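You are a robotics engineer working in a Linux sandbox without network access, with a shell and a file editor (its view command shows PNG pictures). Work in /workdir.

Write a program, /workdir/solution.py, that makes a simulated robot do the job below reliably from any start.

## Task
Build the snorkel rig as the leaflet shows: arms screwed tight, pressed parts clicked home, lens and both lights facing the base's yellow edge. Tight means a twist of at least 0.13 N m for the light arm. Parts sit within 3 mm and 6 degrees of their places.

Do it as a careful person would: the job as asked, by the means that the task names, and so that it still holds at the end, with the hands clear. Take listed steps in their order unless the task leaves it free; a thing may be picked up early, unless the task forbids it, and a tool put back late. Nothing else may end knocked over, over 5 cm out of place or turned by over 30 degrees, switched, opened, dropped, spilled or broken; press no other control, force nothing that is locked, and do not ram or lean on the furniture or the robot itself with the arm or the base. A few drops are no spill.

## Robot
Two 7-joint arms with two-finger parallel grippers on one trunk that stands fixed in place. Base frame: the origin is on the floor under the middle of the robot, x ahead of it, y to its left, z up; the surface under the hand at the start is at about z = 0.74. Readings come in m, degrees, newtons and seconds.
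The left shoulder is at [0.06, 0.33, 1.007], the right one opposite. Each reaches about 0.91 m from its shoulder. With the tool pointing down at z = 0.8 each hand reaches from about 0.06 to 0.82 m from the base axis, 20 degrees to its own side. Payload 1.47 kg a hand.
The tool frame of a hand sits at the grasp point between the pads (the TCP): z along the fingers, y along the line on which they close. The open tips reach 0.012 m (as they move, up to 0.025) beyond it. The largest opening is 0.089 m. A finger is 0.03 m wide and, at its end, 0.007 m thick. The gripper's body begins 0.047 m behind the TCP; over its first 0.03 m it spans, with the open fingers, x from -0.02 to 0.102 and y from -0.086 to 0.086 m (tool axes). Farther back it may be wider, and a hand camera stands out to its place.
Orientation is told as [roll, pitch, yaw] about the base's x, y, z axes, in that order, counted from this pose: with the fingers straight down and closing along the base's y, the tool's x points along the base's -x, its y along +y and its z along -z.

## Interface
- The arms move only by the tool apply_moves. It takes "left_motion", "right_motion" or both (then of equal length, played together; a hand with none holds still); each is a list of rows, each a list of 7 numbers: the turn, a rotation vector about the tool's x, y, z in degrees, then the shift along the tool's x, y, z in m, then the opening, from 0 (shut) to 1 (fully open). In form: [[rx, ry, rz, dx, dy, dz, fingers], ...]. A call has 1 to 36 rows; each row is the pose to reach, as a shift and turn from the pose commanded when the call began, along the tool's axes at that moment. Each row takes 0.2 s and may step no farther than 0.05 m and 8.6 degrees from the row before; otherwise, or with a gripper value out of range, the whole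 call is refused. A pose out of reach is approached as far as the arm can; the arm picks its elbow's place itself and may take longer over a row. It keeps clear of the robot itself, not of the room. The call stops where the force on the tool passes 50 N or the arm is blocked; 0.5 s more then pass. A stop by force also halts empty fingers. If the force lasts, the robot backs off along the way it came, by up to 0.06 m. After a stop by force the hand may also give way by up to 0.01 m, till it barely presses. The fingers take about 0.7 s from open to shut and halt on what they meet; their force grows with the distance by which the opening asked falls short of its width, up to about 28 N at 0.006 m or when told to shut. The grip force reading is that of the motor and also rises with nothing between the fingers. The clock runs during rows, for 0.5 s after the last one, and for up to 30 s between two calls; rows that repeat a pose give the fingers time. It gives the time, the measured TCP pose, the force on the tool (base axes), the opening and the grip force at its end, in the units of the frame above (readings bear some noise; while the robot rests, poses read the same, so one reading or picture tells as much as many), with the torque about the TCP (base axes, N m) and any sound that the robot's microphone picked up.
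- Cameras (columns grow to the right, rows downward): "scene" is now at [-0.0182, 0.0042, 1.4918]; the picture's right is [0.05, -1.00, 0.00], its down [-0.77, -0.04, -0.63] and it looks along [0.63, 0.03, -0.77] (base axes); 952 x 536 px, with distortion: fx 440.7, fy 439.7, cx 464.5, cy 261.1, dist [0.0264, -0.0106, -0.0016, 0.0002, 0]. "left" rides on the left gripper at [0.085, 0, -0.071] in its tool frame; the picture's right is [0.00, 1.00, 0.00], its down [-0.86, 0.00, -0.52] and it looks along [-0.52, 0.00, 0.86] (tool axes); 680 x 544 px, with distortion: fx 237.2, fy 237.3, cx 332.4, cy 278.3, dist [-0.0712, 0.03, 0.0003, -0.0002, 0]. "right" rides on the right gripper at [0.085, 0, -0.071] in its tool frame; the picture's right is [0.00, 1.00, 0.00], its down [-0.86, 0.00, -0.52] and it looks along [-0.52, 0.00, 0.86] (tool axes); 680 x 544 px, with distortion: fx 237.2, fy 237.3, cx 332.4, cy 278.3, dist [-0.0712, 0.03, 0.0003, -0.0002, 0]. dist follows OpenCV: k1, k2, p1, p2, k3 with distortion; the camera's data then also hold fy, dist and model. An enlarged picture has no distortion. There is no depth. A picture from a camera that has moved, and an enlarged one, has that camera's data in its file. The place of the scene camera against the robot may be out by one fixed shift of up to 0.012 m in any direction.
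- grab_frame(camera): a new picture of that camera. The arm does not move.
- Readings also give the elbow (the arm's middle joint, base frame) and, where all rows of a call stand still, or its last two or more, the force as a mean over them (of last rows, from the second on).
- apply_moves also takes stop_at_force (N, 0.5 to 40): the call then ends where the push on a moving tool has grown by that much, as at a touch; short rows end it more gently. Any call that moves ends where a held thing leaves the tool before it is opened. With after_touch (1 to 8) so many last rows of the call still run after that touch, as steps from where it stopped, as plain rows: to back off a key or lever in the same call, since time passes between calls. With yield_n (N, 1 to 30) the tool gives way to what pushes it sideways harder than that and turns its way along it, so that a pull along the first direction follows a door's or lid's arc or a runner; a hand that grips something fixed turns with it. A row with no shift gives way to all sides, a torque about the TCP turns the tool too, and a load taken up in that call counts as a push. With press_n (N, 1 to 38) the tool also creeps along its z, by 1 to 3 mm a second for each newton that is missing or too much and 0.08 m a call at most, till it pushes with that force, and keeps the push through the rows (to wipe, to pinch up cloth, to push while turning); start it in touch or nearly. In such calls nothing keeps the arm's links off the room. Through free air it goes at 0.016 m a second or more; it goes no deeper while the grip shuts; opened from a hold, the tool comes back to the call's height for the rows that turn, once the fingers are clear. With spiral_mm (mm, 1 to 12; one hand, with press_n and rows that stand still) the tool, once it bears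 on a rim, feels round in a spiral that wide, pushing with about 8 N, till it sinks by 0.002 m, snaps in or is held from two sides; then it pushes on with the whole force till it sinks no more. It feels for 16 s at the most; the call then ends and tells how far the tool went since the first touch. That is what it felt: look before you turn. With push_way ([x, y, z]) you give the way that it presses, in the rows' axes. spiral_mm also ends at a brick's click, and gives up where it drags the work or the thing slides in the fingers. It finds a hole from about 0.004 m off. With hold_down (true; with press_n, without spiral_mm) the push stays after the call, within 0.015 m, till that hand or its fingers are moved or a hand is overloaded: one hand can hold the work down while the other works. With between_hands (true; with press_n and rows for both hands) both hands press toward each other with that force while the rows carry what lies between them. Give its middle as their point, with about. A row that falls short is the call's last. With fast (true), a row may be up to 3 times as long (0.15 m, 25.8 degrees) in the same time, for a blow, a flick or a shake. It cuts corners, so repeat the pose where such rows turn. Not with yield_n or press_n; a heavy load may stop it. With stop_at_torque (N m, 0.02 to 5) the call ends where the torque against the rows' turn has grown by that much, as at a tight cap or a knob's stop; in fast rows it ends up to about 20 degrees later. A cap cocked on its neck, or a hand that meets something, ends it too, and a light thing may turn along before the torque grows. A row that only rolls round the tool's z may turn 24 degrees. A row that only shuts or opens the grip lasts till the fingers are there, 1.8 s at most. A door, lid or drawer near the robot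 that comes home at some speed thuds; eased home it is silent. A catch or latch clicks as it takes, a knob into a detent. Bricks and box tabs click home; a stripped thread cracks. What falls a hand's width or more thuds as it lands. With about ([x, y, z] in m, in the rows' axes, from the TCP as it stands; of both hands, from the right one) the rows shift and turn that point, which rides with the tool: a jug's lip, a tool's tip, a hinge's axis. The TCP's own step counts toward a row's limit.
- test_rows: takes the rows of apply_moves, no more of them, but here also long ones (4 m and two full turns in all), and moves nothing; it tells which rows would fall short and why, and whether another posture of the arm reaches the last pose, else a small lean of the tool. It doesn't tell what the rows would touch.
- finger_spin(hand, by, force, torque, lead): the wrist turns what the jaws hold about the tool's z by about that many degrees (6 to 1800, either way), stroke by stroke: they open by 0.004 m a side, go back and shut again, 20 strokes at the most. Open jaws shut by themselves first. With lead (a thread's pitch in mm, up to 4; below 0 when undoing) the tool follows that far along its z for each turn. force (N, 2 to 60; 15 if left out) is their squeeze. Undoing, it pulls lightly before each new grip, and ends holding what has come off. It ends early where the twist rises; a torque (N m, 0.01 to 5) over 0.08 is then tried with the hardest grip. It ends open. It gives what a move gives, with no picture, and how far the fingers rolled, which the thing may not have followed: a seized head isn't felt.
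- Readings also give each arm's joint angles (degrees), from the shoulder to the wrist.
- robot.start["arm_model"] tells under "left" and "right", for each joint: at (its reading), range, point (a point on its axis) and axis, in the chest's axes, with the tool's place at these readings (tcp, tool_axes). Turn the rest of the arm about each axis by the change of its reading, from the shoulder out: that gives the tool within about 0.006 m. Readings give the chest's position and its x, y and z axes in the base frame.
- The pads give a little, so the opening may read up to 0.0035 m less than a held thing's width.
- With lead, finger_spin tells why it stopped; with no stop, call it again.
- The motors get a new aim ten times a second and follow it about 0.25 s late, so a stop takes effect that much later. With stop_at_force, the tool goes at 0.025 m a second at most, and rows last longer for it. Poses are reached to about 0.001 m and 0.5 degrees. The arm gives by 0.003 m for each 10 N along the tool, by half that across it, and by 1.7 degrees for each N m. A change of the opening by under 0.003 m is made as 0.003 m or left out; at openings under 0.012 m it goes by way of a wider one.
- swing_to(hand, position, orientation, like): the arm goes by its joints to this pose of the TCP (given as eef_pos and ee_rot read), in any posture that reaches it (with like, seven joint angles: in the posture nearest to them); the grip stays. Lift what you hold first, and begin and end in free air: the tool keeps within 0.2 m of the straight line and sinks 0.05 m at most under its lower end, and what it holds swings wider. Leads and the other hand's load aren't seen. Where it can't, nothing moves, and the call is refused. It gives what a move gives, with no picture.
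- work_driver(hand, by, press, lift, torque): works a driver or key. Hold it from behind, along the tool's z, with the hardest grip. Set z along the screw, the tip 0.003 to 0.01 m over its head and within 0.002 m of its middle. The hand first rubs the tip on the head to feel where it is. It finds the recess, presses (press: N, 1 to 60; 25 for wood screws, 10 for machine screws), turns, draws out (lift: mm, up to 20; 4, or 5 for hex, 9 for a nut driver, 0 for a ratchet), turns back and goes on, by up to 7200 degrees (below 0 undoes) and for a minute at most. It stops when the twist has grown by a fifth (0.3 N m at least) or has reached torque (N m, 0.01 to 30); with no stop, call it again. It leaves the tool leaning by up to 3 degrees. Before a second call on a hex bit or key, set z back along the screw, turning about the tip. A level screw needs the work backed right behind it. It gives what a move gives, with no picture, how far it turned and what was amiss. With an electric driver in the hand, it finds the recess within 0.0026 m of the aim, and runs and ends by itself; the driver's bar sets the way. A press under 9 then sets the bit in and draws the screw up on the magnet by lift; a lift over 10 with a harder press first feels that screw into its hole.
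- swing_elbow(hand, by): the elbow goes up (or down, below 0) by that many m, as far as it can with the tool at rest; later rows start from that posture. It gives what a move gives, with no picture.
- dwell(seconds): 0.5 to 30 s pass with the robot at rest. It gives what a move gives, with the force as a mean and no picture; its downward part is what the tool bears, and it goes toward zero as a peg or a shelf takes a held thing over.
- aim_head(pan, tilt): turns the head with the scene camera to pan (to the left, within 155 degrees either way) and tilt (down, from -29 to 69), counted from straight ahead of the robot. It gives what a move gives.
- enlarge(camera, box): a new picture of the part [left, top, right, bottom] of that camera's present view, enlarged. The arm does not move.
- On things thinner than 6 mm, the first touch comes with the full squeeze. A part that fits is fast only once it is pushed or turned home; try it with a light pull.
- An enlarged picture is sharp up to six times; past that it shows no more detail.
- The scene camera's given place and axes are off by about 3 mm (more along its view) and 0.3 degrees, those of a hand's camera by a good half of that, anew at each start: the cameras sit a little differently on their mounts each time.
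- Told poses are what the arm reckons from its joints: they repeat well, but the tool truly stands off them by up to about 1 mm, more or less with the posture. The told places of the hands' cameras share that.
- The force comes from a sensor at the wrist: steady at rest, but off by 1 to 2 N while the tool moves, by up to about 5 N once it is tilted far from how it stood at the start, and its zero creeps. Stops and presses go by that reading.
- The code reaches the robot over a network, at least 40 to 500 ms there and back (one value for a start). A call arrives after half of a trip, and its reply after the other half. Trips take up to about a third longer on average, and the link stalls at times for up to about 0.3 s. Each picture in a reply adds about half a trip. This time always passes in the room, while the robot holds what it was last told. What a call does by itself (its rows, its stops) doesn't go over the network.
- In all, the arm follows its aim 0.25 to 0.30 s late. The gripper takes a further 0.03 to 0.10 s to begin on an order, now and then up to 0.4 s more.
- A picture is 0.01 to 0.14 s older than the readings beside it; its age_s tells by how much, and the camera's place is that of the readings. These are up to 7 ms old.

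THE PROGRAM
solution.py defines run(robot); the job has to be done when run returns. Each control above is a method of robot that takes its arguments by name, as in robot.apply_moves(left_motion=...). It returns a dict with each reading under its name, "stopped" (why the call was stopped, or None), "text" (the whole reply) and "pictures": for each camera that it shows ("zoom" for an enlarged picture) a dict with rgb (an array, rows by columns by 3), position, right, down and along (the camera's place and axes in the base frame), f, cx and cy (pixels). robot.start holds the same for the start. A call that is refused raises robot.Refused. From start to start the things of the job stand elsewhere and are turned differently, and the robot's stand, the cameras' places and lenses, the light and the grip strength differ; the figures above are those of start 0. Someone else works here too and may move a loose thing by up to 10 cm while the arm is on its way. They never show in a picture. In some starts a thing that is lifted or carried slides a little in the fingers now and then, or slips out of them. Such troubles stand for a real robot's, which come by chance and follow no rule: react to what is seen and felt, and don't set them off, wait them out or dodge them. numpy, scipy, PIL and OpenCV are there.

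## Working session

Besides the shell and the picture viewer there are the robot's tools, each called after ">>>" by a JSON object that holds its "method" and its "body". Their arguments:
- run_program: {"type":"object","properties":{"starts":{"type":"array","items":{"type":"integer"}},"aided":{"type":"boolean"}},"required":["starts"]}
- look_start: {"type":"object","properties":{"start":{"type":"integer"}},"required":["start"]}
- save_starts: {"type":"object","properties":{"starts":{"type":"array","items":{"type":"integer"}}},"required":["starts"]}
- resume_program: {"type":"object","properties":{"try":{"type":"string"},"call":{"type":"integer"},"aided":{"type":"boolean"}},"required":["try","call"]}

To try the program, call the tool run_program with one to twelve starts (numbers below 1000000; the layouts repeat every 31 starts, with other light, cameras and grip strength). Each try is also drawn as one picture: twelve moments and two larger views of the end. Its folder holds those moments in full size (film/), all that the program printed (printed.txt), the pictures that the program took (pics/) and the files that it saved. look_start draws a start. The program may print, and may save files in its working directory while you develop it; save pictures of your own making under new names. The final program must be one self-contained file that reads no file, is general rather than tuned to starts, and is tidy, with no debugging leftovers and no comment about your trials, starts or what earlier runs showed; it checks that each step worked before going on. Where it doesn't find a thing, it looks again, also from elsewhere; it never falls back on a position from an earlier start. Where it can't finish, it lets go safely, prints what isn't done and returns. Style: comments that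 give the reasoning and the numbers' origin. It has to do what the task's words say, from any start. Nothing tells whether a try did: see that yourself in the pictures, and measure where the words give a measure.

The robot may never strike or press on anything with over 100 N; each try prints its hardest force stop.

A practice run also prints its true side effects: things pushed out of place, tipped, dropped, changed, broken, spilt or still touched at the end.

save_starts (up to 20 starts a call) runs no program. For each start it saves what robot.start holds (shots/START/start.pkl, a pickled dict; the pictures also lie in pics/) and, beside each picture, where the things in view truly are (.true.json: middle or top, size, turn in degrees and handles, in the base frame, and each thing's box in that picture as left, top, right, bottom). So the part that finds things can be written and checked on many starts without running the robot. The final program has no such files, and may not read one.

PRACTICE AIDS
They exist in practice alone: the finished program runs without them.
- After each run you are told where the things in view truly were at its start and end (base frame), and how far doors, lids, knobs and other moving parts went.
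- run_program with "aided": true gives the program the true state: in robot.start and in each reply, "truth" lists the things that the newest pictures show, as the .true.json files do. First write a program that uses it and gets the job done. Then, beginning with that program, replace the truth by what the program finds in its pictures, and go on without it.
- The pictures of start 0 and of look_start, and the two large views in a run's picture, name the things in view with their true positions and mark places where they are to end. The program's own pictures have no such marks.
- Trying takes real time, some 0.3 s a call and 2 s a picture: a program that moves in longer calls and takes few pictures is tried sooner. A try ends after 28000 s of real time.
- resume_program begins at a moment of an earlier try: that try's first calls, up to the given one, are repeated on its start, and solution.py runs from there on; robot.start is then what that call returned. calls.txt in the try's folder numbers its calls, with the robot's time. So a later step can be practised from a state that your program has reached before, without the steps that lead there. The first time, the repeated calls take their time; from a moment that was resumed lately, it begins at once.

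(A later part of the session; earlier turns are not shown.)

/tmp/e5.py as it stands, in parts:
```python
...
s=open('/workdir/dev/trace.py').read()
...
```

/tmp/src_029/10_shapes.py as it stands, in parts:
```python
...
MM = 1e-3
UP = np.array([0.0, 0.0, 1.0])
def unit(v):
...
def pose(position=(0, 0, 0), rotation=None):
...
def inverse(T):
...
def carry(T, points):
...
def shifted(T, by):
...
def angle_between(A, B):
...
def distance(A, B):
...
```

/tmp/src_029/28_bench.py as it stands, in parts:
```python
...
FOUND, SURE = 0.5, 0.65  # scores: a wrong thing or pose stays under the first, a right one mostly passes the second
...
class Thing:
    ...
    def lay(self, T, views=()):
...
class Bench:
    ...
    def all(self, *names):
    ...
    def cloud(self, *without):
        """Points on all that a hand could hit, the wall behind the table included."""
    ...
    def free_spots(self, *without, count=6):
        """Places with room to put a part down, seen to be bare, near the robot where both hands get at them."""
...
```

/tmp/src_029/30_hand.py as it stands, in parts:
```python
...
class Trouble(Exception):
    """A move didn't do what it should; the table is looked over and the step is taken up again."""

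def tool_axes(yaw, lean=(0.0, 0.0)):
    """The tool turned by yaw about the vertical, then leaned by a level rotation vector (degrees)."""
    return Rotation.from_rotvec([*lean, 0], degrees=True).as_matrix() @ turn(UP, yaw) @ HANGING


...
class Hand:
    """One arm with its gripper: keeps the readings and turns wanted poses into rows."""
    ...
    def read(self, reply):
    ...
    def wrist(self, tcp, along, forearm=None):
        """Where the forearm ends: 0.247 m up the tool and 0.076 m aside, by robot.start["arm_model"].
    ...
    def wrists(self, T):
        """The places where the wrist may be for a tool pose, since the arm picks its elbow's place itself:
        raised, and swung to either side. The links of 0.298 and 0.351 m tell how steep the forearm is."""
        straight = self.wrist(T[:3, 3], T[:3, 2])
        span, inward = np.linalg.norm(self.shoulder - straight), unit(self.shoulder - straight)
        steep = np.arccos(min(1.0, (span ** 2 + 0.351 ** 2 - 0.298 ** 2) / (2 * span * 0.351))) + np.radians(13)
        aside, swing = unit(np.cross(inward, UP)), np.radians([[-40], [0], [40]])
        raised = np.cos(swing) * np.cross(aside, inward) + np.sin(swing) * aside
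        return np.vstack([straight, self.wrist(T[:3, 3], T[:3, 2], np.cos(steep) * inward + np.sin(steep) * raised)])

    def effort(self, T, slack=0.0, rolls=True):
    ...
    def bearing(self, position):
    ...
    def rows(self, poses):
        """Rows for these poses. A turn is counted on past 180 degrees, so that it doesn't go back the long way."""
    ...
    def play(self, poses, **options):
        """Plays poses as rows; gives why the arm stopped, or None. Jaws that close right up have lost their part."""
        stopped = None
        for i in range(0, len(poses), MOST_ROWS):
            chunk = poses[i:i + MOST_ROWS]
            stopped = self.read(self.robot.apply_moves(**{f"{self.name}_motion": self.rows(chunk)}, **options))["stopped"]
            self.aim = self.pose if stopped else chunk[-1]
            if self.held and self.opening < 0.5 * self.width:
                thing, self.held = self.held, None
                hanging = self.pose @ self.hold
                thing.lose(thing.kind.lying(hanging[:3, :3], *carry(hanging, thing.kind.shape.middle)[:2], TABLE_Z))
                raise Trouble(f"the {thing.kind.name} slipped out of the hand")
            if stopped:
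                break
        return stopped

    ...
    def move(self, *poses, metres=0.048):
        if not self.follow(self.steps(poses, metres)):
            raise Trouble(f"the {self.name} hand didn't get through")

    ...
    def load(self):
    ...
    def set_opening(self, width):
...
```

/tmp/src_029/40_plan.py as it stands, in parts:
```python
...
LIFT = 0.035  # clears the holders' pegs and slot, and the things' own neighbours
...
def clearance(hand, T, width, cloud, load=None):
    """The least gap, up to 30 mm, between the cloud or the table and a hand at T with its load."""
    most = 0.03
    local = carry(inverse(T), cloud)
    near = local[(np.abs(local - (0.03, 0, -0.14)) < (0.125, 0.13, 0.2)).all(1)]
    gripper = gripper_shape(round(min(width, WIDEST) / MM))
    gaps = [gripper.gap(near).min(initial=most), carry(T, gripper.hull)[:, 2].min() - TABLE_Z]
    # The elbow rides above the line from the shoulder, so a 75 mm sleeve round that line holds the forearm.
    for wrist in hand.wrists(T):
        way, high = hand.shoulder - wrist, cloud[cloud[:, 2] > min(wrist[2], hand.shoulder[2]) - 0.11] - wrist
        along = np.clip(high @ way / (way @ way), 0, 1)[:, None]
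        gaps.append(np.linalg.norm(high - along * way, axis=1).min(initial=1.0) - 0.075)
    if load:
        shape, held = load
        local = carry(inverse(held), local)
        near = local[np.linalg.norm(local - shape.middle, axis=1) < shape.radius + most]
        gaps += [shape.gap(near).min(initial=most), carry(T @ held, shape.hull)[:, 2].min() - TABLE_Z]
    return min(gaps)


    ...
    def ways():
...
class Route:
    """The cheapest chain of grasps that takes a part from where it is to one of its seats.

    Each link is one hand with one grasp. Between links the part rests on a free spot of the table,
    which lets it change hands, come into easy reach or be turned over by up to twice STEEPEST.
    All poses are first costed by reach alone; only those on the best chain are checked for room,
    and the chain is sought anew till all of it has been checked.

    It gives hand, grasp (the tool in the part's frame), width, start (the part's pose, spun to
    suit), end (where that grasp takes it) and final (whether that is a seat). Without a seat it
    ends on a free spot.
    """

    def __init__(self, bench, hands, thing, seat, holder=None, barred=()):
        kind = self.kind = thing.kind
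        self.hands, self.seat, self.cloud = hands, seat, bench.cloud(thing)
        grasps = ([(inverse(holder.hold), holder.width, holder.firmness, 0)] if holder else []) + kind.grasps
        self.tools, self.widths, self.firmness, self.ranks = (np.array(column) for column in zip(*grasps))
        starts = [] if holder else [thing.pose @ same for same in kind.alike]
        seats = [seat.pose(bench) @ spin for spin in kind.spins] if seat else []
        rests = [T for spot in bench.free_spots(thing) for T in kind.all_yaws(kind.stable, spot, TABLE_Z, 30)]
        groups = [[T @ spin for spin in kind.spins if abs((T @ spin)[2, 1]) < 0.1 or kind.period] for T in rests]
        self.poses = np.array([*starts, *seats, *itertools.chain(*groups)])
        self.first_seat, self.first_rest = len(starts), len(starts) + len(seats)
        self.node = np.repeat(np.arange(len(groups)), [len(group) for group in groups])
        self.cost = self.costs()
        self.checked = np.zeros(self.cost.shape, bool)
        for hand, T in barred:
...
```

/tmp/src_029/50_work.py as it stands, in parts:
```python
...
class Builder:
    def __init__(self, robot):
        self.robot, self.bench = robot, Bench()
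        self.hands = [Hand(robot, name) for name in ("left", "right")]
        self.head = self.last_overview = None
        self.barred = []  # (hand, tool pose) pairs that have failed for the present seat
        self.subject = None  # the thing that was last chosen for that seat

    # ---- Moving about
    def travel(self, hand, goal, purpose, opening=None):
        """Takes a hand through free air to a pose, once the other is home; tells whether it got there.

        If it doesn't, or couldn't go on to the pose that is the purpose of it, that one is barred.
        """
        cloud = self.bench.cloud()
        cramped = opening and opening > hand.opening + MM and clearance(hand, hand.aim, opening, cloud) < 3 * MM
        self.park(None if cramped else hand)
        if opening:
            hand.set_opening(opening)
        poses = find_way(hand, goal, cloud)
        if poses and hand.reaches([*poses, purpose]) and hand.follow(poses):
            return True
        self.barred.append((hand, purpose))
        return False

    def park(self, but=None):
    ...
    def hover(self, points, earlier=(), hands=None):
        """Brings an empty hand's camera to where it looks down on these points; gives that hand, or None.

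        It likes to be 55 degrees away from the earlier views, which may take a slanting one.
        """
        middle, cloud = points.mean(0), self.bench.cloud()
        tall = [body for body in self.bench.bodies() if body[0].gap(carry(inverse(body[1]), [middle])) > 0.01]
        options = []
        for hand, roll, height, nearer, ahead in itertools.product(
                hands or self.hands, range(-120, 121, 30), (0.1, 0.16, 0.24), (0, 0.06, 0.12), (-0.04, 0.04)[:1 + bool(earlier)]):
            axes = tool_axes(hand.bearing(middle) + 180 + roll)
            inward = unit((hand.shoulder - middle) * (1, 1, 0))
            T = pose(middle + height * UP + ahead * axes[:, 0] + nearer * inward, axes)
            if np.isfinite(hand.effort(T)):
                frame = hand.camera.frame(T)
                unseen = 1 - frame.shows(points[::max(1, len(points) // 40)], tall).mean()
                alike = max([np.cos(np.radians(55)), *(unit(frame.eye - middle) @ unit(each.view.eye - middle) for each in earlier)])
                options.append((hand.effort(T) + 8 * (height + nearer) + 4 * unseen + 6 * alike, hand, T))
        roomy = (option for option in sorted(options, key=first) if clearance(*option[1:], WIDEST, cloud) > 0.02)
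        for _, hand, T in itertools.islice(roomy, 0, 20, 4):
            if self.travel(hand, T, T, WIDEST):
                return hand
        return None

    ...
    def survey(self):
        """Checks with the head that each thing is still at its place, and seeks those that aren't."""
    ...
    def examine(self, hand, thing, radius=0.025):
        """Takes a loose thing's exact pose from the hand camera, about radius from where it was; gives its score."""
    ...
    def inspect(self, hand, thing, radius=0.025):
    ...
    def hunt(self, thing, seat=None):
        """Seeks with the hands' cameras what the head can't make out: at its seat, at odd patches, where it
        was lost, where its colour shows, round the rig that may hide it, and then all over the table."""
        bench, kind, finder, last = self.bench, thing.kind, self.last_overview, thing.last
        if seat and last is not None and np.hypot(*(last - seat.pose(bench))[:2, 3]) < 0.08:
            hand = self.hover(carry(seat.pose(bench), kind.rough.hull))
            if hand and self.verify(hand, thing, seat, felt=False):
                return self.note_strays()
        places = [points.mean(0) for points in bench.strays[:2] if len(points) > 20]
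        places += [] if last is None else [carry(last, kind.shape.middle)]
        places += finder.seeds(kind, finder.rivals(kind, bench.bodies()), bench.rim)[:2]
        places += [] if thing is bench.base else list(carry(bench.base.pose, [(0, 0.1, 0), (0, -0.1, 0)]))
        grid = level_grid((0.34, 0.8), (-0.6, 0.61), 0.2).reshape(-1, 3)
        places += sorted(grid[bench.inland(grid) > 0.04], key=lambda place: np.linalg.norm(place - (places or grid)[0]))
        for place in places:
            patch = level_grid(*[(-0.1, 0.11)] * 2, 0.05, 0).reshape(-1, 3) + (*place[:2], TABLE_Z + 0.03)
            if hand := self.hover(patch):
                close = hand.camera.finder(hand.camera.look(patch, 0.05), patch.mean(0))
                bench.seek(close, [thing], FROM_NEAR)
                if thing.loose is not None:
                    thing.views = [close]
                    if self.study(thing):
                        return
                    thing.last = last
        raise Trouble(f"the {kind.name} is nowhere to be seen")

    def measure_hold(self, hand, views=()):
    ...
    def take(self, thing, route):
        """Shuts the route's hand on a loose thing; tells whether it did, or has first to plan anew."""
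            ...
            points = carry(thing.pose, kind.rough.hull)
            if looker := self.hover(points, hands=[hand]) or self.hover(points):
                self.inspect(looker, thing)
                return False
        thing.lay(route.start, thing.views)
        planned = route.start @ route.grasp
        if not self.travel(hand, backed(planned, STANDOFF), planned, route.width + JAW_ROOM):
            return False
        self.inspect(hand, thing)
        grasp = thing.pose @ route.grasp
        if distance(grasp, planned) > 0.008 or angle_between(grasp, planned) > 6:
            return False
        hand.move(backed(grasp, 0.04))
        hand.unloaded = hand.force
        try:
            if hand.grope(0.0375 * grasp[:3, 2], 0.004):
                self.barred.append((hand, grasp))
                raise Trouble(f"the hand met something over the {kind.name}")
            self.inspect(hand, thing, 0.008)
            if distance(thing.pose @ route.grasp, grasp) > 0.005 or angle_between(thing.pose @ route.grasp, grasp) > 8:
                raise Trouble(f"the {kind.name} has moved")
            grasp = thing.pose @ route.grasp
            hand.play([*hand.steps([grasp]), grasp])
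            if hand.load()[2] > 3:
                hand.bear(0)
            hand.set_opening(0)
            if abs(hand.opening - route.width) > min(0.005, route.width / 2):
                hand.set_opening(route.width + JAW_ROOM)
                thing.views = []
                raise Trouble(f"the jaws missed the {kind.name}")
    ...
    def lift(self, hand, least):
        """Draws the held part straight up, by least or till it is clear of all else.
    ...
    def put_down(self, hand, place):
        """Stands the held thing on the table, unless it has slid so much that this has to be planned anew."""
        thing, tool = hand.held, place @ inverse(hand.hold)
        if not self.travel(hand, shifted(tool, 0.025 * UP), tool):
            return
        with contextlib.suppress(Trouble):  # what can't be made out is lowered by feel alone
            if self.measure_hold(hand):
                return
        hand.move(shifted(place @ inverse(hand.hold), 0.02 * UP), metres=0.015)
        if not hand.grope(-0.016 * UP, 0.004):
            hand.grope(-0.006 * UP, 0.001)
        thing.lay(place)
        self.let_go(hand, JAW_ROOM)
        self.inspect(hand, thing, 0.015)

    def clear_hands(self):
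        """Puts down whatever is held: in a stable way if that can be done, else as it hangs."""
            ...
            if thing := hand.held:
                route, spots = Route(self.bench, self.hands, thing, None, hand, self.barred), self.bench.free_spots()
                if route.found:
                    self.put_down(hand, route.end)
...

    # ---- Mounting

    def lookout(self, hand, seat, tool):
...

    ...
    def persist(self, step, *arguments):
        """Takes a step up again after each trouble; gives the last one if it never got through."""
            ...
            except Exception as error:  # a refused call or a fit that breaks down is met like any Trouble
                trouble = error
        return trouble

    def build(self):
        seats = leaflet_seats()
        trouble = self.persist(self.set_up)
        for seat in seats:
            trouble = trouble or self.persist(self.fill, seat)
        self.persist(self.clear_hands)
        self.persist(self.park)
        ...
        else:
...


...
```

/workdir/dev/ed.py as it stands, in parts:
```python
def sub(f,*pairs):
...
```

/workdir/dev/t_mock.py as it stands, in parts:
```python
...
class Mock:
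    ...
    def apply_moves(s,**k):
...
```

```bash
cd /workdir; sed -n 246,262p src/50_work.py; sed -n 150,344p src/15_parts.py
```

```text
        """The nearest part that has a route to this seat, with that route; failing that, what is in its way."""
        bench = self.bench
        loose = sorted((thing for thing in bench.all(seat.kind.name) if thing.loose is not None),
                       key=lambda thing: distance(thing.pose, seat.pose(bench)))
        near = [other for other in bench.placed(bench.base, *bench.all(*FURNITURE)) for thing in loose[:1]
                if other.seat is None and 0 < np.linalg.norm(other.middle - thing.middle) < 0.12]
        # Neighbours are moved only once the part itself has been studied, in case it was misjudged.
        others = near if loose and len(loose[0].views) > 1 else []
        for thing, goal in [*zip(loose, itertools.repeat(seat)), *zip(others, itertools.repeat(None))]:
            route = Route(bench, self.hands, thing, goal, barred=self.barred)
            if route.found:
                self.subject = thing
                return thing, route
        self.subject = loose[0] if loose else None
        self.barred = []
        raise Trouble(f"no grasp takes the {seat.kind.name} home")

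    def build(s):
        for side in (-1, 1):
            s.box((-15, 15), (side * half, side * (half + 7.5)), (tip - 39, tip))
            s.box((-8, 8), (side * (half + 7), side * (half + 13.5)), (tip - 55, tip - 8))
            s.box((-15, 15), (side * half, side * (half + 17)), (tip - 58, tip - 37))
            s.box((-12, 12), (side * (half + 15), side * (half + elbow + 15) / 2), (-90, tip - 42))
            s.box((-12, 12), (side * 40, side * elbow), (-100, (tip - 42 + elbow_z) / 2))
        s.box((-30, 30), (-55, 55), (-80, -44)).box((-59, 42), (-55, 55), (-135, -75))
        s.box((68, 114), (-20, 20), (-105, -55)).box((30, 95), (-20, 20), (-128, -85))
        s.rod(60, (-310, -130))
    return Shape(build, 200.0)


X, Y, Z = np.eye(3)
BLOCK_SIDES = (Y, -Y, X, -X, Z)
DEPTHS = np.array([5.5, 8.5, 11.5, 16, 22, 30, 42]) * MM  # how far the tips may pass over a face
HAND_EYE = np.array([0.085, 0, -0.071])  # a hand's camera in its tool frame, by the robot's description


def resting(down):
    """The rotation that lays a part with this direction of its own pointing down."""
    return Rotation.align_vectors([-UP], [unit(down)])[0].as_matrix()


class Kind:
    """One sort of thing: its shapes, the colour to seek it by, the ways it can lie and be held.

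    period is the turn about its z after which it is the same again (0 if round); a tube is also the
    same upside down. usual and fallen name its own directions that may point down as it is laid out,
    and after a fall; it is put down only in a stable way. raised is how high its holder stands it; an
    askew kind seldom lies level; a soft one gives in the jaws; from the blind side its turn can't be told.
    A half turn about one of the flips leaves its outline as it was, but not the marks on its faces.
    A pinch is a closing axis and the block (x, y, z ranges) between the two faces that the pads
    may press on; on a round part these faces are lines. The first pinch is the best.
    """

    def __init__(self, name, build, colour, count=1, period=360, usual=(-Z,), fallen=(), stable=(), pinches=(),
                 raised=0.0, tube=False, askew=False, soft=False, blind=(0, 0, 0), flips=()):
        self.name, self.colour, self.count, self.period = name, colour, count, period
        self.raised, self.askew, self.soft = raised * MM, askew, soft
        self.usual, self.fallen = [resting(d) for d in usual], [resting(d) for d in fallen]
        self.stable = [resting(d) for d in stable] or self.usual + self.fallen
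        self.tumbled = [resting(turn(UP, round_about) @ turn(Y, over) @ -Z) for over in range(22, 180 if fallen and not tube else 90, 22)
                        for round_about in spaced(0, period, 25 / np.sin(np.radians(over)))]
        self.shape = Shape(build, 2.0 if name != "leaflet" else 8.0)
        self.rough = Shape(build, min(max(3.0, self.shape.radius / MM / 20), 8.0))
        self.cloud = np.vstack([self.rough.hull[::2], self.rough.patches[:, :3]])
        self.spins = [pose(rotation=turn(UP, angle)) for angle in range(0, 360, period or 15)]
        self.alike = self.spins + [pose((0, 0, self.shape.top), turn(X, 180)) @ spin for spin in self.spins if tube]
        self.flips = [pose(self.shape.middle, turn(axis, 180)) @ pose(-self.shape.middle) for axis in flips]
        self.downs = np.array([-(R @ same[:3, :3])[2] for R in self.stable + self.fallen for same in self.alike])
        self.grasps = [(T, width, firmness, rank + 3 * (unit(carry(T, HAND_EYE) - self.shape.middle) @ blind > 0.85))
                       for rank, pinch in enumerate(pinches) for T, width, firmness in self.grasps_on(*pinch)]

    @staticmethod
    def grasps_on(axis, *block):
        """(tool pose in the part's frame, width, firmness) for every way round to pinch this block.

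        Firmness is the depth of the grip, but far less on a mere stub or off the part's middle, where
        a push would tip it. A stub may also lie near a corner of the pads, which lets a leaning hand
        reach down to it. A low part can be turned over with the pads' corners off the table only
        between leans of 35 and 55 degrees, and no more than 4.8 mm deep. A plate that lies flat is taken by
        its edges with those corners, which end 1.4 mm over the table.
        """
        low, high = np.array(block, float).T * MM
        middle, size = (low + high) / 2, high - low
        face = np.stack(np.meshgrid(*np.linspace(low, high, 25).T), -1).reshape(-1, 3) - middle
        width, stub, plate = size @ axis, size.max() < 0.012, axis[1] == 0 and 0 < size[1] < 6 * MM
        turning = (35, 145, 215, 325) if not stub and (size * (1 - axis)).max() < 0.02 else ()
        for closing, angle in itertools.product((axis, -axis), (*range(0, 360, 10), *turning)):
            along = turn(closing, angle) @ (Y if axis[2] else -Z)
            across = np.cross(closing, along)
            axes, tips = np.c_[across, closing, along], along * tip_reach(width)
            for aside, depth in itertools.product((-0.01, 0, 0.01) if stub else (0,), DEPTHS if angle % 10 == 0 else [0.0048]):
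                covered = face[np.abs(face @ across - aside) < 0.012] @ along
                if depth < np.ptp(covered) + 0.012:
                    tcp = middle + across * aside + along * (covered.min() + depth) - tips
                    firmness = min(depth, 6 * MM) / 2 if stub else depth / 10 if abs(middle[0]) > 0.02 else depth
                    yield pose(tcp, axes), width, firmness
            if plate and abs(along[1]) > 0.5:
                down = Y * np.sign(along[1])
                corner = 0.015 * across * np.sign(round(across @ down, 3))
                yield pose(middle + down * (size[1] / 2 - 1.4 * MM) - corner - tips, axes), width, 3 * MM

    def nearest_alike(self, T, other):
        """Of the poses that leave the thing as it is at T, the one that is turned least from another."""
        return min((T @ same for same in self.alike), key=lambda P: angle_between(P, other))

    def lying(self, rotation, x, y, floor):
        """Its pose with this rotation and its middle over (x, y), resting on a level floor."""
        lowest = (self.shape.hull @ rotation[2]).min()
        middle = rotation @ self.shape.middle
        return pose((x - middle[0], y - middle[1], floor - lowest), rotation)

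    def all_yaws(self, rotations, place, floor, step=None):
        """Poses at a place for these rotations, by default in steps that move its ends by some 5 mm."""
        step = step or np.clip(np.degrees(5 * MM / self.shape.radius), 3, 10)
        return [self.lying(turn(UP, yaw) @ R, *place[:2], floor) for R in rotations
                for yaw in np.arange(0, max(self.period, 1) if abs(R[2, 2]) > 0.999 else 360, step)]


def round_pinch(radius, z):
    return [(Y, (0, 0), (-radius, radius), z)]


# In the order in which they are sought: plain and large things first, so that the greys are
# looked for only where nothing else explains the picture.
KINDS = {kind.name: kind for kind in (
    Kind("leaflet", leaflet_shape, "white", usual=[turn(X, 30) @ -Z]),
    Kind("base", base_shape, "slate"),
    Kind("float", float_shape, "orange", 4, 0, fallen=[X], pinches=round_pinch(23, (0, 42)), tube=True),
    Kind("grip", grip_shape, "blue", 2, 0, fallen=[X], pinches=round_pinch(14.9, (0, 84.6)), tube=True, soft=True),
    Kind("lid", lid_shape, "teal", 1, 180, fallen=(Z, Y, X), flips=[X],
         pinches=[(Y, (-45, 45), (-22.7, 22.7), (0, 23)), (Z, (-45, 45), (-22, 22), (0, 25))]),
    Kind("cartridge", cartridge_shape, "purple", 1, 180, fallen=(X, Y),
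         pinches=[(axis, (-6, 6), (-14.5, 14.5), (0, 52)) for axis in (X, Y)]),
    Kind("level", level_shape, "green", 1, 0, fallen=(X, Z), flips=[X], pinches=round_pinch(13, (0, 16.5))),
    # A light rests on its barrel and its socket, 80 degrees over, unless it leans or its bezel's ribs hold it.
    Kind("light", light_shape, "yellow", 2, usual=[turn(Y, a) @ -Z for a in (80, -80, 55, -55, 105, -105, 135, -135, 165, -165)],
         fallen=(-Z, Y, -Y), pinches=[(Y, (-9, 9), (-31, 31), (20, 38)), (X, (-16, 16), (-14, 27), (29, 29))],
         stable=(-Z, Y, -Y, turn(Y, 80) @ -Z, turn(Y, -80) @ -Z), askew=True, blind=Z, flips=[Z]),
    Kind("filter", filter_shape, "red", 1, 180, fallen=(Y, X, turn(Y, -12) @ X), raised=6,
         pinches=[(axis, (-10.6, 10.6), (-2.45, 2.45), (38, 68)) for axis in (Y, X)]
         + [(Y, (-17.5, 17.5), (-2.55, 2.55), (0, 35))]),
    Kind("board", board_shape, "wood", 1, 180),
    Kind("stand", stand_shape, "wood", 1, 180),
    Kind("rest", rest_shape, "wood", 1, 180),
    Kind("arm", arm_shape, "black", 2, 0, fallen=[turn(Y, -3.4) @ X], raised=12, pinches=round_pinch(7.8, (20, 104))),
    # The bar may lie with one edge on a block of its rest.
    Kind("bar", bar_shape, "steel", 1, 180, usual=(-Z, turn(X, 16) @ -Z), stable=[-Z], askew=True,
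         pinches=[(Y, (-15, 15), (-14, 14), (0, 8)), (X, (-4.9, 4.9), (0, 0), (8, 17))]),
    Kind("camera", camera_shape, "white", fallen=BLOCK_SIDES, flips=(X, Y, Z),
         pinches=[(axis, (-31, 31), (-15, 15), (0, 52)) for axis in (Y, X)]),
    # The filter's holder leaves the housing's front bare only above it and at the cartridge's end.
    Kind("housing", housing_shape, "clear", fallen=BLOCK_SIDES,
         pinches=[(Y, (-43, 43), (-19, 19), (31, 42)), (Y, (19, 43), (-19, 19), (0, 42)),
                  (Z, (-43, 43), (-19, 19), (0, 42))]),
)}


class Seat:
    """Where a part belongs on the base (mm), and how it goes there.

    It slides the last travel mm in or on the receiver, an earlier seat's part or else the base, and
    then rests, is pressed or is screwed. The receiver's edges within span mm of the mouths (in the
    part's frame) are what the hand aims by. lean is the hand's lean that costs as much as a limit.
    An aimed part gets its heading from the hand alone, and keeps it once it has clicked.
    """

    def __init__(self, name, place, travel, span, receiver=None, fixing=None, lean=18.0, mouths=None, aimed=False):
        self.kind, self.place, self.receiver, self.aimed = KINDS[name], pose(np.array(place) * MM), receiver, aimed
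        self.travel, self.span, self.fixing, self.lean = travel * MM, span * MM, fixing, lean
        self.mouths = np.array(mouths or [(0, 0, travel)]) * MM
        self.thing = None

    def pose(self, bench):
        """Its pose in the room, by where the receiver actually sits."""
        if self.receiver is None:
            return bench.base.pose @ self.place
        return self.receiver.thing.pose @ inverse(self.receiver.place) @ self.place

    def zone(self, bench):
        return carry(self.pose(bench), self.mouths), self.span

    def rise(self, bench, T):
        """How far over this seat a part at T is, if it is in line with it by the job's 3 mm and 6 degrees.

        Where the seat doesn't guide it, half of those degrees are left for errors.
        """
        home = self.pose(bench)
        T = self.kind.nearest_alike(T, home)
        shift = (T - home)[:3, 3]
        turned = angle_between(home, T) if self.kind.period else lean_of(T)
        return shift[2] if np.hypot(*shift[:2]) < 3 * MM and turned < (3 if self.aimed else 6) else np.inf


def leaflet_seats():
    """The seats of the leaflet's steps 2 to 10, in its order."""
    posts = (-100, 100)
    housing = Seat("housing", (0, 0, 11), 6, 60, fixing="press")
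    bar = Seat("bar", (0, 0, 95.5), 18.5, 25, mouths=[(x, 0, 18.5) for x in posts])
    arms = [Seat("arm", (x, 0, 104), 10, 25, fixing="screw", lean=0.5) for x in posts]
    return [
        housing,
        Seat("cartridge", (33.15, 0, 14.8), 38.5, 35, housing),
        Seat("camera", (-8, 0, 14.8), 38.5, 45, housing),
        Seat("lid", (0, 0, 47.2), 20, 55, housing, "press"),
        Seat("filter", (-8, -26.6, 14.4), 56, 32, housing, mouths=[(0, 0, 27)]),
        *(Seat("grip", (x, 0, 11), 103, 30) for x in posts),
        bar,
        *arms,
        *(Seat("float", (x, 0, z), 218 - z, 40, arm) for z in (120, 162) for x, arm in zip(posts, arms)),
        Seat("level", (0, 0, 104), 8.5, 30, bar, "press"),
        *(Seat("light", (x, 0, 207.5), 10.7, 20, arm, "press", lean=32, aimed=True) for x, arm in zip(posts, arms)),
    ]
```

```bash
cd /workdir; cat dev/cases.py; cat /tmp/fk.py; ls runs | tail -20; grep -h -m3 -i "leant" runs/029_start77/log.txt | cut -c1-400
```

```text
exec(open('/workdir/dev/tlib.py').read()); exec(core.source('40'))
np.set_printoptions(suppress=True,linewidth=200,precision=2)
def load_view(d,hand=None):
    P=d['pose']; v=View(dict(rgb=cv2.imdecode(d['png'],1),position=P[:3,3],right=P[:3,0],down=P[:3,1],along=P[:3,2],f=d['f'],cx=d['c'][0],cy=d['c'][1]))
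    if hand: v.blockers=[(finger_shape(round(hand['opening']/MM)),hand['aim'])]
    return v
def load_case(f):
    c=pickle.load(open(f,'rb')); c['views']=[load_view(v,c['hand']) for v in c['views']]; b=Bench(); b.rim=c['rim']
    for t,(n,l,s) in zip(b.things,c['things']): t.loose,t.seat=l,s
    c['bench']=b; return c
def truth_of(c,name,near):
    ts=[t for t in c['truth'] if NAMES.get(t['name'])==name]
    t=min(ts,key=lambda t:np.linalg.norm(np.array(t['centre'])-near)) if ts else None
    return t if t and np.linalg.norm(np.array(t['centre'])-near)<.03 else None
import pickle,numpy as np
exec(open('/workdir/solution.py').read().split('# ---- dev tracing')[0])
st=pickle.load(open('/workdir/shots/0/start.pkl','rb'))
np.set_printoptions(suppress=True,linewidth=200,precision=3)
def fk(name,q):
    m=st['arm_model'][name]
    T=pose((0,0,1.007)); pts=[]
    for p,ax,at,a in zip(np.array(m['point']),np.array(m['axis']),m['at'],q):
        pts.append(carry(T,p)); R=turn(ax,a-at); T=T@pose(p-R@p,R)
    return np.array(pts),carry(T,np.array(m['tcp']))
if __name__=='__main__':
    print(st['arm_model']['right'])
    print(*fk('right',[4,87,92,73,-87,72,-71]),sep='\n')
    print(*fk('right',[-142,52,136,119,-34,101,40]),sep='\n')
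024_start62
025_start62
026_start62
027_start62
028_start64
028_start65
028_start66
028_start67
029_start68
029_start69
029_start70
029_start71
029_start72
029_start73
029_start74
029_start75
029_start76
029_start77
029_start78
029_start79
[1612s c729]    apply r  [538.  222.4 826.8] F[-1.2, -1.2, -2.7] Tz-0.05 w80.4  {'the right forearm leant on something, up to 21 N': ''}
[1613s c730]    apply r  [538.3 222.6 826.1] F[-1.2, -1.1, -1.7] Tz-0.06 w80.4  {'the right forearm leant on something, up to 39 N': '', 'hardest press of base, trunk or arm so far': '38 N'}
[1614s c731]    apply r  [540.  222.9 825.4] F[-1.3, -1.5, -1.6] Tz-0.06 w80.4 stopped in row 2 (right hand): the arm was blocked (forearm on something outside); the commanded pose is now the measured one {'the right forearm leant on something, up to 53 N': '', 'hardest press of base, trunk or arm so far': '53 N', 'stops so far': 1}
```

```bash
cd /workdir; ls runs/029_start77 runs/029_start77/film; python3 - <<'E'
import pickle,numpy as np
st=pickle.load(open('shots/0/start.pkl','rb'))
np.set_printoptions(suppress=True,precision=3,linewidth=200)
for n in('left','right'):
    m=st['arm_model'][n]; print(n); print(np.c_[m['at'],m['point'],m['axis']]); print(m['range'])
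E
```

```text
runs/029_start77:
calls.txt
cases
film
film.png
log.txt
ov
pics
printed.txt
solution.py

runs/029_start77/film:
00_0s.png
01_67s.png
02_118s.png
03_195s.png
04_310s.png
05_486s.png
06_747s.png
07_926s.png
08_1155s.png
09_1462s.png
10_1807s.png
11_2222s.png
left
[[  60.3      0.06     0.33     0.       0.       0.      -1.   ]
 [ -32.97     0.06     0.33     0.       0.869    0.495    0.   ]
 [ -33.08    -0.019    0.469    0.246    0.27    -0.473   -0.839]
 [ 120.59     0.024    0.451    0.27     0.501    0.813   -0.297]
 [ -17.3      0.328    0.286    0.332   -0.845    0.533    0.034]
 [  88.08     0.328    0.286    0.332    0.534    0.846    0.   ]
 [-147.77     0.392    0.245    0.235    0.001   -0.001    1.   ]]
[[-175.0, 175.0], [-116.0, 118.0], [-175.0, 175.0], [-3.0, 181.0], [-175.0, 175.0], [-95.0, 178.0], [-175.0, 175.0]]
right
[[  52.72     0.06    -0.33     0.       0.       0.       1.   ]
 [  -9.33     0.06    -0.33     0.      -0.796    0.606    0.   ]
 [ -24.12     0.031   -0.368    0.289   -0.098   -0.129    0.987]
 [ 121.61     0.077   -0.343    0.297   -0.482    0.874    0.066]
 [  -4.15     0.377   -0.173    0.234    0.793    0.467   -0.391]
 [  67.01     0.377   -0.173    0.234   -0.508    0.862   -0.   ]
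 [-149.53     0.443   -0.134    0.137   -0.      -0.001   -1.   ]]
[[-175.0, 175.0], [-116.0, 118.0], [-175.0, 175.0], [-3.0, 181.0], [-175.0, 175.0], [-95.0, 178.0], [-175.0, 175.0]]
```

View /workdir/runs/029_start77/film.png

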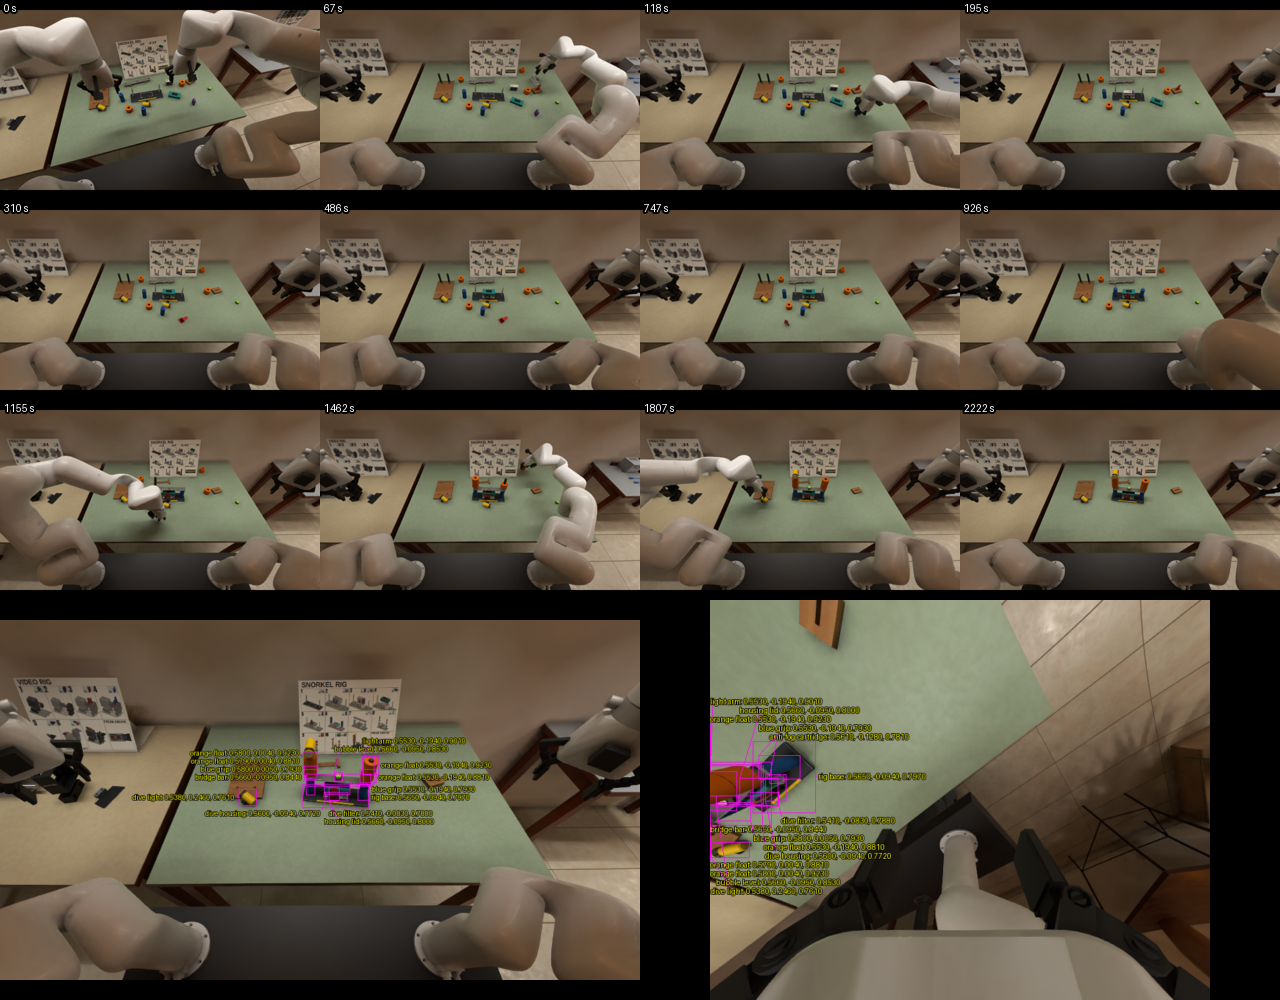

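```bash
cd /workdir; grep -n "c72[0-9]\]\|c73[0-9]\]\|c74[0-9]\]\|c75[0-9]\]" runs/029_start77/log.txt | cut -c1-260 | head -40; cat dev/nd
```

```text
407:[1596s c722] go l [498 257 865]y171l[0 0] 7s 
408:[1596s c723] inspect light l [523.3 259.9 749.9]y174.0l59.0 d[ 2.6  1.  -4.1]r[ 13.4 -18.6   7.4] 0.86 n1 err[-1.2 -0.1  0.5]t59/59 #159
409:[1596s c723] route light  0.2s r21(1.4)d16w62 r50(3.2)d16w62
410:[1610s c727] go r [534 216 837]y-32l[20 -5] 15s 
411:[1610s c728] inspect light r [523.4 260.  750.1]y174.5l59.2 d[ 0.  -0.1  0.2]r[ 0.4 -0.2 -0. ] 0.87 n2 err[-1.2 -0.2  0.6]t59/59 #160
412:[1612s c729]    apply r  [538.  222.4 826.8] F[-1.2, -1.2, -2.7] Tz-0.05 w80.4  {'the right forearm leant on something, up to 21 N': ''}
413:[1613s c730]    apply r  [538.3 222.6 826.1] F[-1.2, -1.1, -1.7] Tz-0.06 w80.4  {'the right forearm leant on something, up to 39 N': '', 'hardest press of base, trunk or arm so far': '38 N'}
414:[1614s c731]    apply r  [540.  222.9 825.4] F[-1.3, -1.5, -1.6] Tz-0.06 w80.4 stopped in row 2 (right hand): the arm was blocked (forearm on something outside); the commanded pose is now the measured one {'the right forearm leant on something, up to 53 N'
415:[1616s c732]    apply r  [533.2 216.4 836.4] F[-0.8, -1.0, -1.4] Tz-0.06 w80.4  {'the right forearm leant on something, up to 4 N': '', 'hardest press of base, trunk or arm so far': '53 N', 'stops so far': 1}
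416:[1616s c732] SHORT r [533 216 836]y-32l[20 -4] for [536 222 818]y-32l[21 -5] [  4  87  92  73 -87  72 -71]
417:[1616s c732] TROUBLE the right hand didn't get through
418:[1616s c732] ===== light [100.    0.  207.5] cpu323
419:[1624s c733]    apply r  [ 321.2 -528.4 1100.9] F[-1.2, -1.4, -1.4] Tz0.01 w80.4  {'hardest press of base, trunk or arm so far': '53 N', 'stops so far': 1}
420:[1625s c734]    apply r  [ 321.1 -530.6 1099.6] F[-1.1, -1.2, -1.3] Tz0.01 w80.4  {'hardest press of base, trunk or arm so far': '53 N', 'stops so far': 1}
421:[1625s c735] STUDY light
422:[1630s c737]    apply l  [499.2 259.1 862.3] F[0.0, 0.1, -0.3] Tz-0.02 w88.4  {'hardest press of base, trunk or arm so far': '53 N', 'stops so far': 1}
423:[1630s c737] go l [500 258 863]y171l[0 0] 5s 
424:[1630s c738] inspect light l [525.6 259.  750.5]y174.2l59.0 d[ 2.2 -0.8  0.5]r[-0.3  0.   0.1] 0.87 n1 err[ 1.1 -1.   1.1]t59/59 #161
425:[1637s c740]    apply l  [456.1 230.8 863.1] F[0.1, 0.2, -0.2] Tz-0.02 w88.4  {'hardest press of base, trunk or arm so far': '53 N', 'stops so far': 1}
426:[1637s c740] go l [457 229 864]y51l[0 0] 7s 
427:[1637s c741] inspect light l [525.2 259.5 749.3]y175.1l59.4 d[-0.3  0.4 -1.4]r[0.6 0.  0.1] 0.86 n2 err[ 0.7 -0.7 -0.3]t59/59 #162
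428:[1637s c741] route light  0.2s r21(1.4)d16w62 r50(3.2)d16w62
429:[1644s c742]    apply l  [ 320.8  531.3 1100.1] F[0.3, 0.0, -0.1] Tz-0.01 w88.4  {'hardest press of base, trunk or arm so far': '53 N', 'stops so far': 1}
430:[1652s c744]    apply r  [534.7 215.1 836.3] F[-1.1, -1.4, -1.2] Tz-0.05 w80.4  {'hardest press of base, trunk or arm so far': '53 N', 'stops so far': 1}
431:[1652s c744] go r [536 214 836]y-32l[21 -5] 15s 
432:[1652s c745] inspect light r [521.5 258.4 753.1]y-173.5l70.3 d[-1.1 -0.9 -0. ]r[ 4.7 10.4  3.8] 0.75 n3 err[-0.3 -1.5 -0.3]t59/70 #163
433:[1652s c745] ROUTE light  0.9s l21(1.1)d16w62 l0(0.6)d16w62 r40(1.4)d16w62 r40(2.4)d16w62
434:[1668s c746]    apply r  [ 320.  -530.9 1099.5] F[-1.0, -1.1, -1.5] Tz0.01 w80.4  {'hardest press of base, trunk or arm so far': '53 N', 'stops so far': 1}
435:[1669s c747]    apply l  [ 321.2  530.6 1099.7] F[0.2, 0.1, -0.1] Tz-0.02 w79.6  {'hardest press of base, trunk or arm so far': '53 N', 'stops so far': 1}
436:[1673s c749]    apply l  [517.3 229.5 831.7] F[0.3, 0.3, 0.0] Tz-0.03 w79.6  {'hardest press of base, trunk or arm so far': '53 N', 'stops so far': 1}
437:[1673s c749] go l [518 229 833]y145l[  9 -19] 21s 
438:[1673s c750] inspect light l [524.5 259.2 750.1]y174.8l59.3 d[0.3 0.6 0.8]r[ -4.9 -10.4  -3.9] 0.8 n3 err[-0.  -0.9  0.5]t59/59 #164
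439:[1673s c750] route light  0.2s r21(1.4)d16w62 r50(3.2)d16w62
440:[1683s c751]    apply l  [ 320.8  530.5 1100.2] F[0.2, -0.1, -0.5] Tz-0.02 w79.6  {'hardest press of base, trunk or arm so far': '53 N', 'stops so far': 1}
441:[1691s c753]    apply r  [534.4 214.8 837.2] F[-1.2, -0.9, -1.3] Tz-0.06 w80.4  {'hardest press of base, trunk or arm so far': '53 N', 'stops so far': 1}
442:[1691s c753] go r [536 214 837]y-32l[21 -5] 18s 
443:[1691s c754] inspect light r [527.2 257.1 746.6]y165.3l49.7 d[ 0.4 -1.2 -0.3]r[-6.9 -6.7 -3.1] 0.82 n3 err[ 0.4 -2.1  0.2]t59/50 #165
444:[1691s c754] route light  0.2s r19(1.4)d16w62 r40(2.4)d16w62
445:[1700s c756]    apply r  [536.1 215.4 838.6] F[-1.0, -1.2, -1.4] Tz-0.05 w80.4  {'hardest press of base, trunk or arm so far': '53 N', 'stops so far': 1}
446:[1700s c756] go r [537 215 838]y-32l[19 -4] 8s 
#!/bin/bash
# compact notable lines
W=${W:-150} /workdir/dev/nt "$@" | grep -v "SPIRAL\|NOGO.*slipped\|== " | sed 's/TROUBLE the \(.*\) slipped out of the hand/slip \1/; s/ at \[\([-0-9 ]*\)\]y.* [0-9]*\/[0-9]*$/ \1/'
```

```bash
cd /workdir; cat runs/0*/log.txt 2>/dev/null | grep -o "'[^']*leant[^']*'" | sed 's/[0-9]\+ N/X N/' | sort | uniq -c; cat runs/02*/log.txt | grep -o "{'[^}]*}$" | grep -o "'[^']*':" | sed 's/[0-9]\+/N/g' | sort | uniq -c | sort -rn | head -20; grep -n "firmness\|\.firm\b" src/*.py | cut -c1-170
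```

```text
      3 'the left forearm leant on something, up to X N'
      8 'the left wrist leant on something, up to X N'
     34 'the right forearm leant on something, up to X N'
    478 'stops so far':
    125 'heard':
    122 'hardest press of base, trunk or arm so far':
     77 'strokes':
     77 'fingers rolled':
     34 'the right tool went since the first touch':
     34 'the right forearm leant on something, up to N N':
      8 'the left tool went since the first touch':
      3 'the left forearm leant on something, up to N N':
src/15_parts.py:201:        self.grasps = [(T, width, firmness, rank + 3 * (unit(carry(T, HAND_EYE) - self.shape.middle) @ blind > 0.85))
src/15_parts.py:202:                       for rank, pinch in enumerate(pinches) for T, width, firmness in self.grasps_on(*pinch)]
src/15_parts.py:206:        """(tool pose in the part's frame, width, firmness) for every way round to pinch this block.
src/15_parts.py:227:                    firmness = min(depth, 6 * MM) / 2 if stub else depth / 10 if abs(middle[0]) > 0.02 else depth
src/15_parts.py:228:                    yield pose(tcp, axes), width, firmness
src/30_hand.py:46:        self.width = self.firmness = None  # of that grasp
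src/40_plan.py:97:        grasps = ([(inverse(holder.hold), holder.width, holder.firmness, 0)] if holder else []) + kind.grasps
src/40_plan.py:98:        self.tools, self.widths, self.firmness, self.ranks = (np.array(column) for column in zip(*grasps))
src/40_plan.py:125:        own = 0.008 / self.firmness[g] + 0.5 * self.ranks[g] + (lean / np.where(seated, easy, 45)) ** 2
src/40_plan.py:129:        own[(low < floor + 1.2 * MM) | seated & ((lean > 1.8 * easy + 3) | (self.firmness[g] < 5 * MM))] = np.inf
src/40_plan.py:207:                self.width, self.firm = self.widths[g], self.firmness[g]
src/50_work.py:191:            hand.firmness = max(hand.firmness - slip[5], MM)
src/50_work.py:302:        hand.width, hand.firmness = route.width, route.firm
```

```bash
cd /workdir; cat > /tmp/e1.py <<'E'
exec(open('/workdir/dev/ed.py').read())
# 1. slip, lean, Blocked
sub('src/30_hand.py',
'''def tool_axes(yaw''','''class Blocked(Trouble):
    """The arm didn't get to a pose; that pose is no good for another try."""


def tool_axes(yaw''',
'''        self.width = self.firmness = None  # of that grasp
''','''        self.width = self.firmness = self.sunk = None  # of that grasp, and how far the thing has slid out of it
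''',
'''            stopped = self.read(self.robot.apply_moves(**{f"{self.name}_motion": self.rows(chunk)}, **options))["stopped"]
''','''            reply = self.read(self.robot.apply_moves(**{f"{self.name}_motion": self.rows(chunk)}, **options))
            stopped = reply["stopped"] or next((note for note in reply if "leant on" in note), None)
''',
'''                raise Trouble(f"the {thing.kind.name} slipped out of the hand")
''','''                self.set_opening(self.width)  # shut, the jaws might take hold of the post that the part was on
                raise Trouble(f"the {thing.kind.name} slipped out of the hand")
''',
'''            raise Trouble(f"the {self.name} hand didn't get through")''','''            raise Blocked(f"the {self.name} hand didn't get through")''',
'''        raised, and swung to either side. The links of 0.298 and 0.351 m tell how steep the forearm is."""''',
'''        raised, and swung to either side. The links of 0.298 and 0.351 m tell how steep the forearm is.

        On both arms the wrist's motor stands out 45 mm farther to the left, so each place is given twice.
        """''',
'''        return np.vstack([straight, self.wrist(T[:3, 3], T[:3, 2], np.cos(steep) * inward + np.sin(steep) * raised)])
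''','''        forearms = np.vstack([inward, np.cos(steep) * inward + np.sin(steep) * raised])
        places = self.wrist(T[:3, 3], T[:3, 2], forearms)
        return np.vstack([places, places + 0.045 * unit(np.cross(forearms, T[:3, 2]))])
''')
sub('src/40_plan.py',
'''    for wrist in hand.wrists(T):
        way, high = hand.shoulder - wrist, cloud[cloud[:, 2] > min(wrist[2], hand.shoulder[2]) - 0.11] - wrist
        along = np.clip(high @ way / (way @ way), 0, 1)[:, None]
        gaps.append(np.linalg.norm(high - along * way, axis=1).min(initial=1.0) - 0.075)
''','''    ways = hand.wrists(T) - hand.shoulder
    high = cloud[cloud[:, 2] > hand.shoulder[2] + min(ways[:, 2].min(), 0) - 0.11] - hand.shoulder
    reach, squares = high @ ways.T, (ways * ways).sum(1)
    along = np.clip(reach / squares, 0, 1)
    gaps.append(np.sqrt(np.abs((high * high).sum(1)[:, None] - along * (2 * reach - along * squares)).min(initial=1.0)) - 0.075)
''',
'''    ends on a free spot.
    """

    def __init__(self, bench, hands, thing, seat, holder=None, barred=()):
        kind = self.kind = thing.kind
        self.hands, self.seat, self.cloud = hands, seat, bench.cloud(thing)
        grasps = ([(inverse(holder.hold), holder.width, holder.firmness, 0)] if holder else []) + kind.grasps
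        self.tools, self.widths, self.firmness, self.ranks = (np.array(column) for column in zip(*grasps))
        starts = [] if holder else [thing.pose @ same for same in kind.alike]
''','''    ends on a free spot. growth holds clouds of parts that aren't mounted yet but are to be reckoned with.
    """

    def __init__(self, bench, hands, thing, seat, holder=None, barred=(), growth=()):
        kind = self.kind = thing.kind
        self.hands, self.seat, self.cloud = hands, seat, np.vstack([bench.cloud(thing), *growth])
        if holder:
            # What has slid far out of the jaws may still be lowered into a plain seat, but not pressed or screwed.
            depth = max(holder.firmness - holder.sunk, MM)
            firmness = holder.firmness if seat and not seat.fixing and depth > 2 * MM else depth
            grasps, starts = [(inverse(holder.hold), holder.width, firmness, 0), *kind.grasps], []
        else:
            # Tenths of a mm of error in its height shouldn't decide whether the tips keep off the table.
            rested = bench.rested(thing, thing.pose)
            exact = rested is not None and distance(rested, thing.pose) < 2 * MM and angle_between(rested, thing.pose) < 3
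            grasps, starts = kind.grasps, [(rested if exact else thing.pose) @ same for same in kind.alike]
        self.tools, self.widths, self.firmness, self.ranks = (np.array(column) for column in zip(*grasps))
''')
sub('src/50_work.py',
'''        self.subject = None  # the thing that was last chosen for that seat
''','''        self.errand = None  # the pair that a hand last set out for
        self.subject = None  # the thing that was last chosen for that seat
''',
'''        cloud = self.bench.cloud()
        cramped =''','''        cloud, self.errand = self.bench.cloud(), (hand, purpose)
        cramped =''',
'''        self.barred.append((hand, purpose))
        return False
''','''        self.barred.append(self.errand)
        return False
''',
'''        It likes to be 55 degrees away from the earlier views, which may take a slanting one.
''','''        It likes to be 55 degrees away from the earlier views, which may take a slanting one. Where the
        place is too far, the hand stays nearer, and at last leans outward.
''',
'''        for hand, roll, height, nearer, ahead in itertools.product(
                hands or self.hands, range(-120, 121, 30), (0.1, 0.16, 0.24), (0, 0.06, 0.12), (-0.04, 0.04)[:1 + bool(earlier)]):
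            axes = tool_axes(hand.bearing(middle) + 180 + roll)
            inward = unit((hand.shoulder - middle) * (1, 1, 0))
''','''        for hand, roll, height, (nearer, lean), ahead in itertools.product(
                hands or self.hands, range(-120, 121, 30), (0.1, 0.16, 0.24),
                ((0, 0), (0.06, 0), (0.12, 0), (0.12, 30)), (-0.04, 0.04)[:1 + bool(earlier)]):
            inward = unit((hand.shoulder - middle) * (1, 1, 0))
            axes = tool_axes(hand.bearing(middle) + 180 + roll, lean * np.cross(UP, inward)[:2])
''',
'''8 * (height + nearer) + 4 * unseen''','''8 * (height + nearer) + lean / 30 + 4 * unseen''',
'''        raise Trouble(f"the {kind.name} is nowhere to be seen")
''','''        bench.mistaken = []
        raise Trouble(f"the {kind.name} is nowhere to be seen")
''',
'''            hand.firmness = max(hand.firmness - slip[5], MM)
''','''            hand.sunk += slip[5]
''',
'''            self.inspect(hand, thing, 0.008)
            if distance(thing.pose @ route.grasp, grasp) > 0.005 or angle_between(thing.pose @ route.grasp, grasp) > 8:
                raise Trouble(f"the {kind.name} has moved")
''','''            # From so close a neighbour may hide the thing; then the look from farther back stands.
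            earlier, score = (thing.pose, thing.views), self.examine(hand, thing, 0.008)
            moved = distance(thing.pose @ route.grasp, grasp) > 0.005 or angle_between(thing.pose @ route.grasp, grasp) > 8
            if moved and score >= SURE:
                raise Trouble(f"the {kind.name} has moved")
            if moved or score < FOUND:
                thing.lay(*earlier)
''',
'''        hand.width, hand.firmness = route.width, route.firm
''','''        hand.width, hand.firmness, hand.sunk = route.width, route.firm, 0.0
''',
'''        self.inspect(hand, thing, 0.015)
''','''        self.inspect(hand, thing)
''',
'''    def clear_hands(self):''','''    def clear_hands(self, growth=()):''',
'''                route, spots = Route(self.bench, self.hands, thing, None, hand, self.barred), self.bench.free_spots()
''','''                route, spots = Route(self.bench, self.hands, thing, None, hand, self.barred, growth), self.bench.free_spots()
''',
'''    # ---- Mounting
''','''    def stage(self, seats):
        """Brings forward the parts that no arm would get at past the rig, once it has grown by these seats."""
        bench = self.bench
        growth = [carry(shifted(bench.base.pose @ seat.place, 0.02 * UP), seat.kind.cloud) for seat in seats]
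        self.clear_hands(growth)
        self.survey()
        for thing, _ in itertools.product(bench.all(*(seat.kind.name for seat in seats)), range(4)):
            if thing.loose is not None and not Route(bench, self.hands, thing, None, growth=growth).found:
                route = Route(bench, self.hands, thing, None, barred=self.barred)
                if route.found and self.take(thing, route):
                    self.lift(route.hand, LIFT)
                    self.clear_hands(growth)

    # ---- Mounting
''',
'''                trouble = error
        return trouble
''','''                trouble = error
                if isinstance(error, Blocked) and self.errand:
                    self.barred.append(self.errand)
        return trouble
''',
'''        for seat in seats:
            trouble = trouble or self.persist(self.fill, seat)
''','''        for i, seat in enumerate(seats):
            if not trouble and seats[i - 1].kind.name == "bar":  # the arms come next, which double the rig's height
                self.persist(self.stage, seats[i:])
            trouble = trouble or self.persist(self.fill, seat)
''')
E
python3 /tmp/e1.py && dev/mk; python3 - <<'E'
exec(open('/workdir/dev/cases.py').read())
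class Fake:
    def __init__(s,d): s.start=d
r=Fake(pickle.load(open('/workdir/shots/0/start.pkl','rb'))); h=Hand(r,'right')
T=pose((.538,.222,.826),tool_axes(-32,(21,-5))); print(h.wrists(T))
E
```

```text
[[0.46 0.08 1.03]
 [0.49 0.07 1.03]
 [0.45 0.1  1.04]
 [0.44 0.12 1.05]
 [0.5  0.05 1.02]
 [0.53 0.05 1.03]
 [0.48 0.06 1.02]
 [0.45 0.08 1.03]]
```

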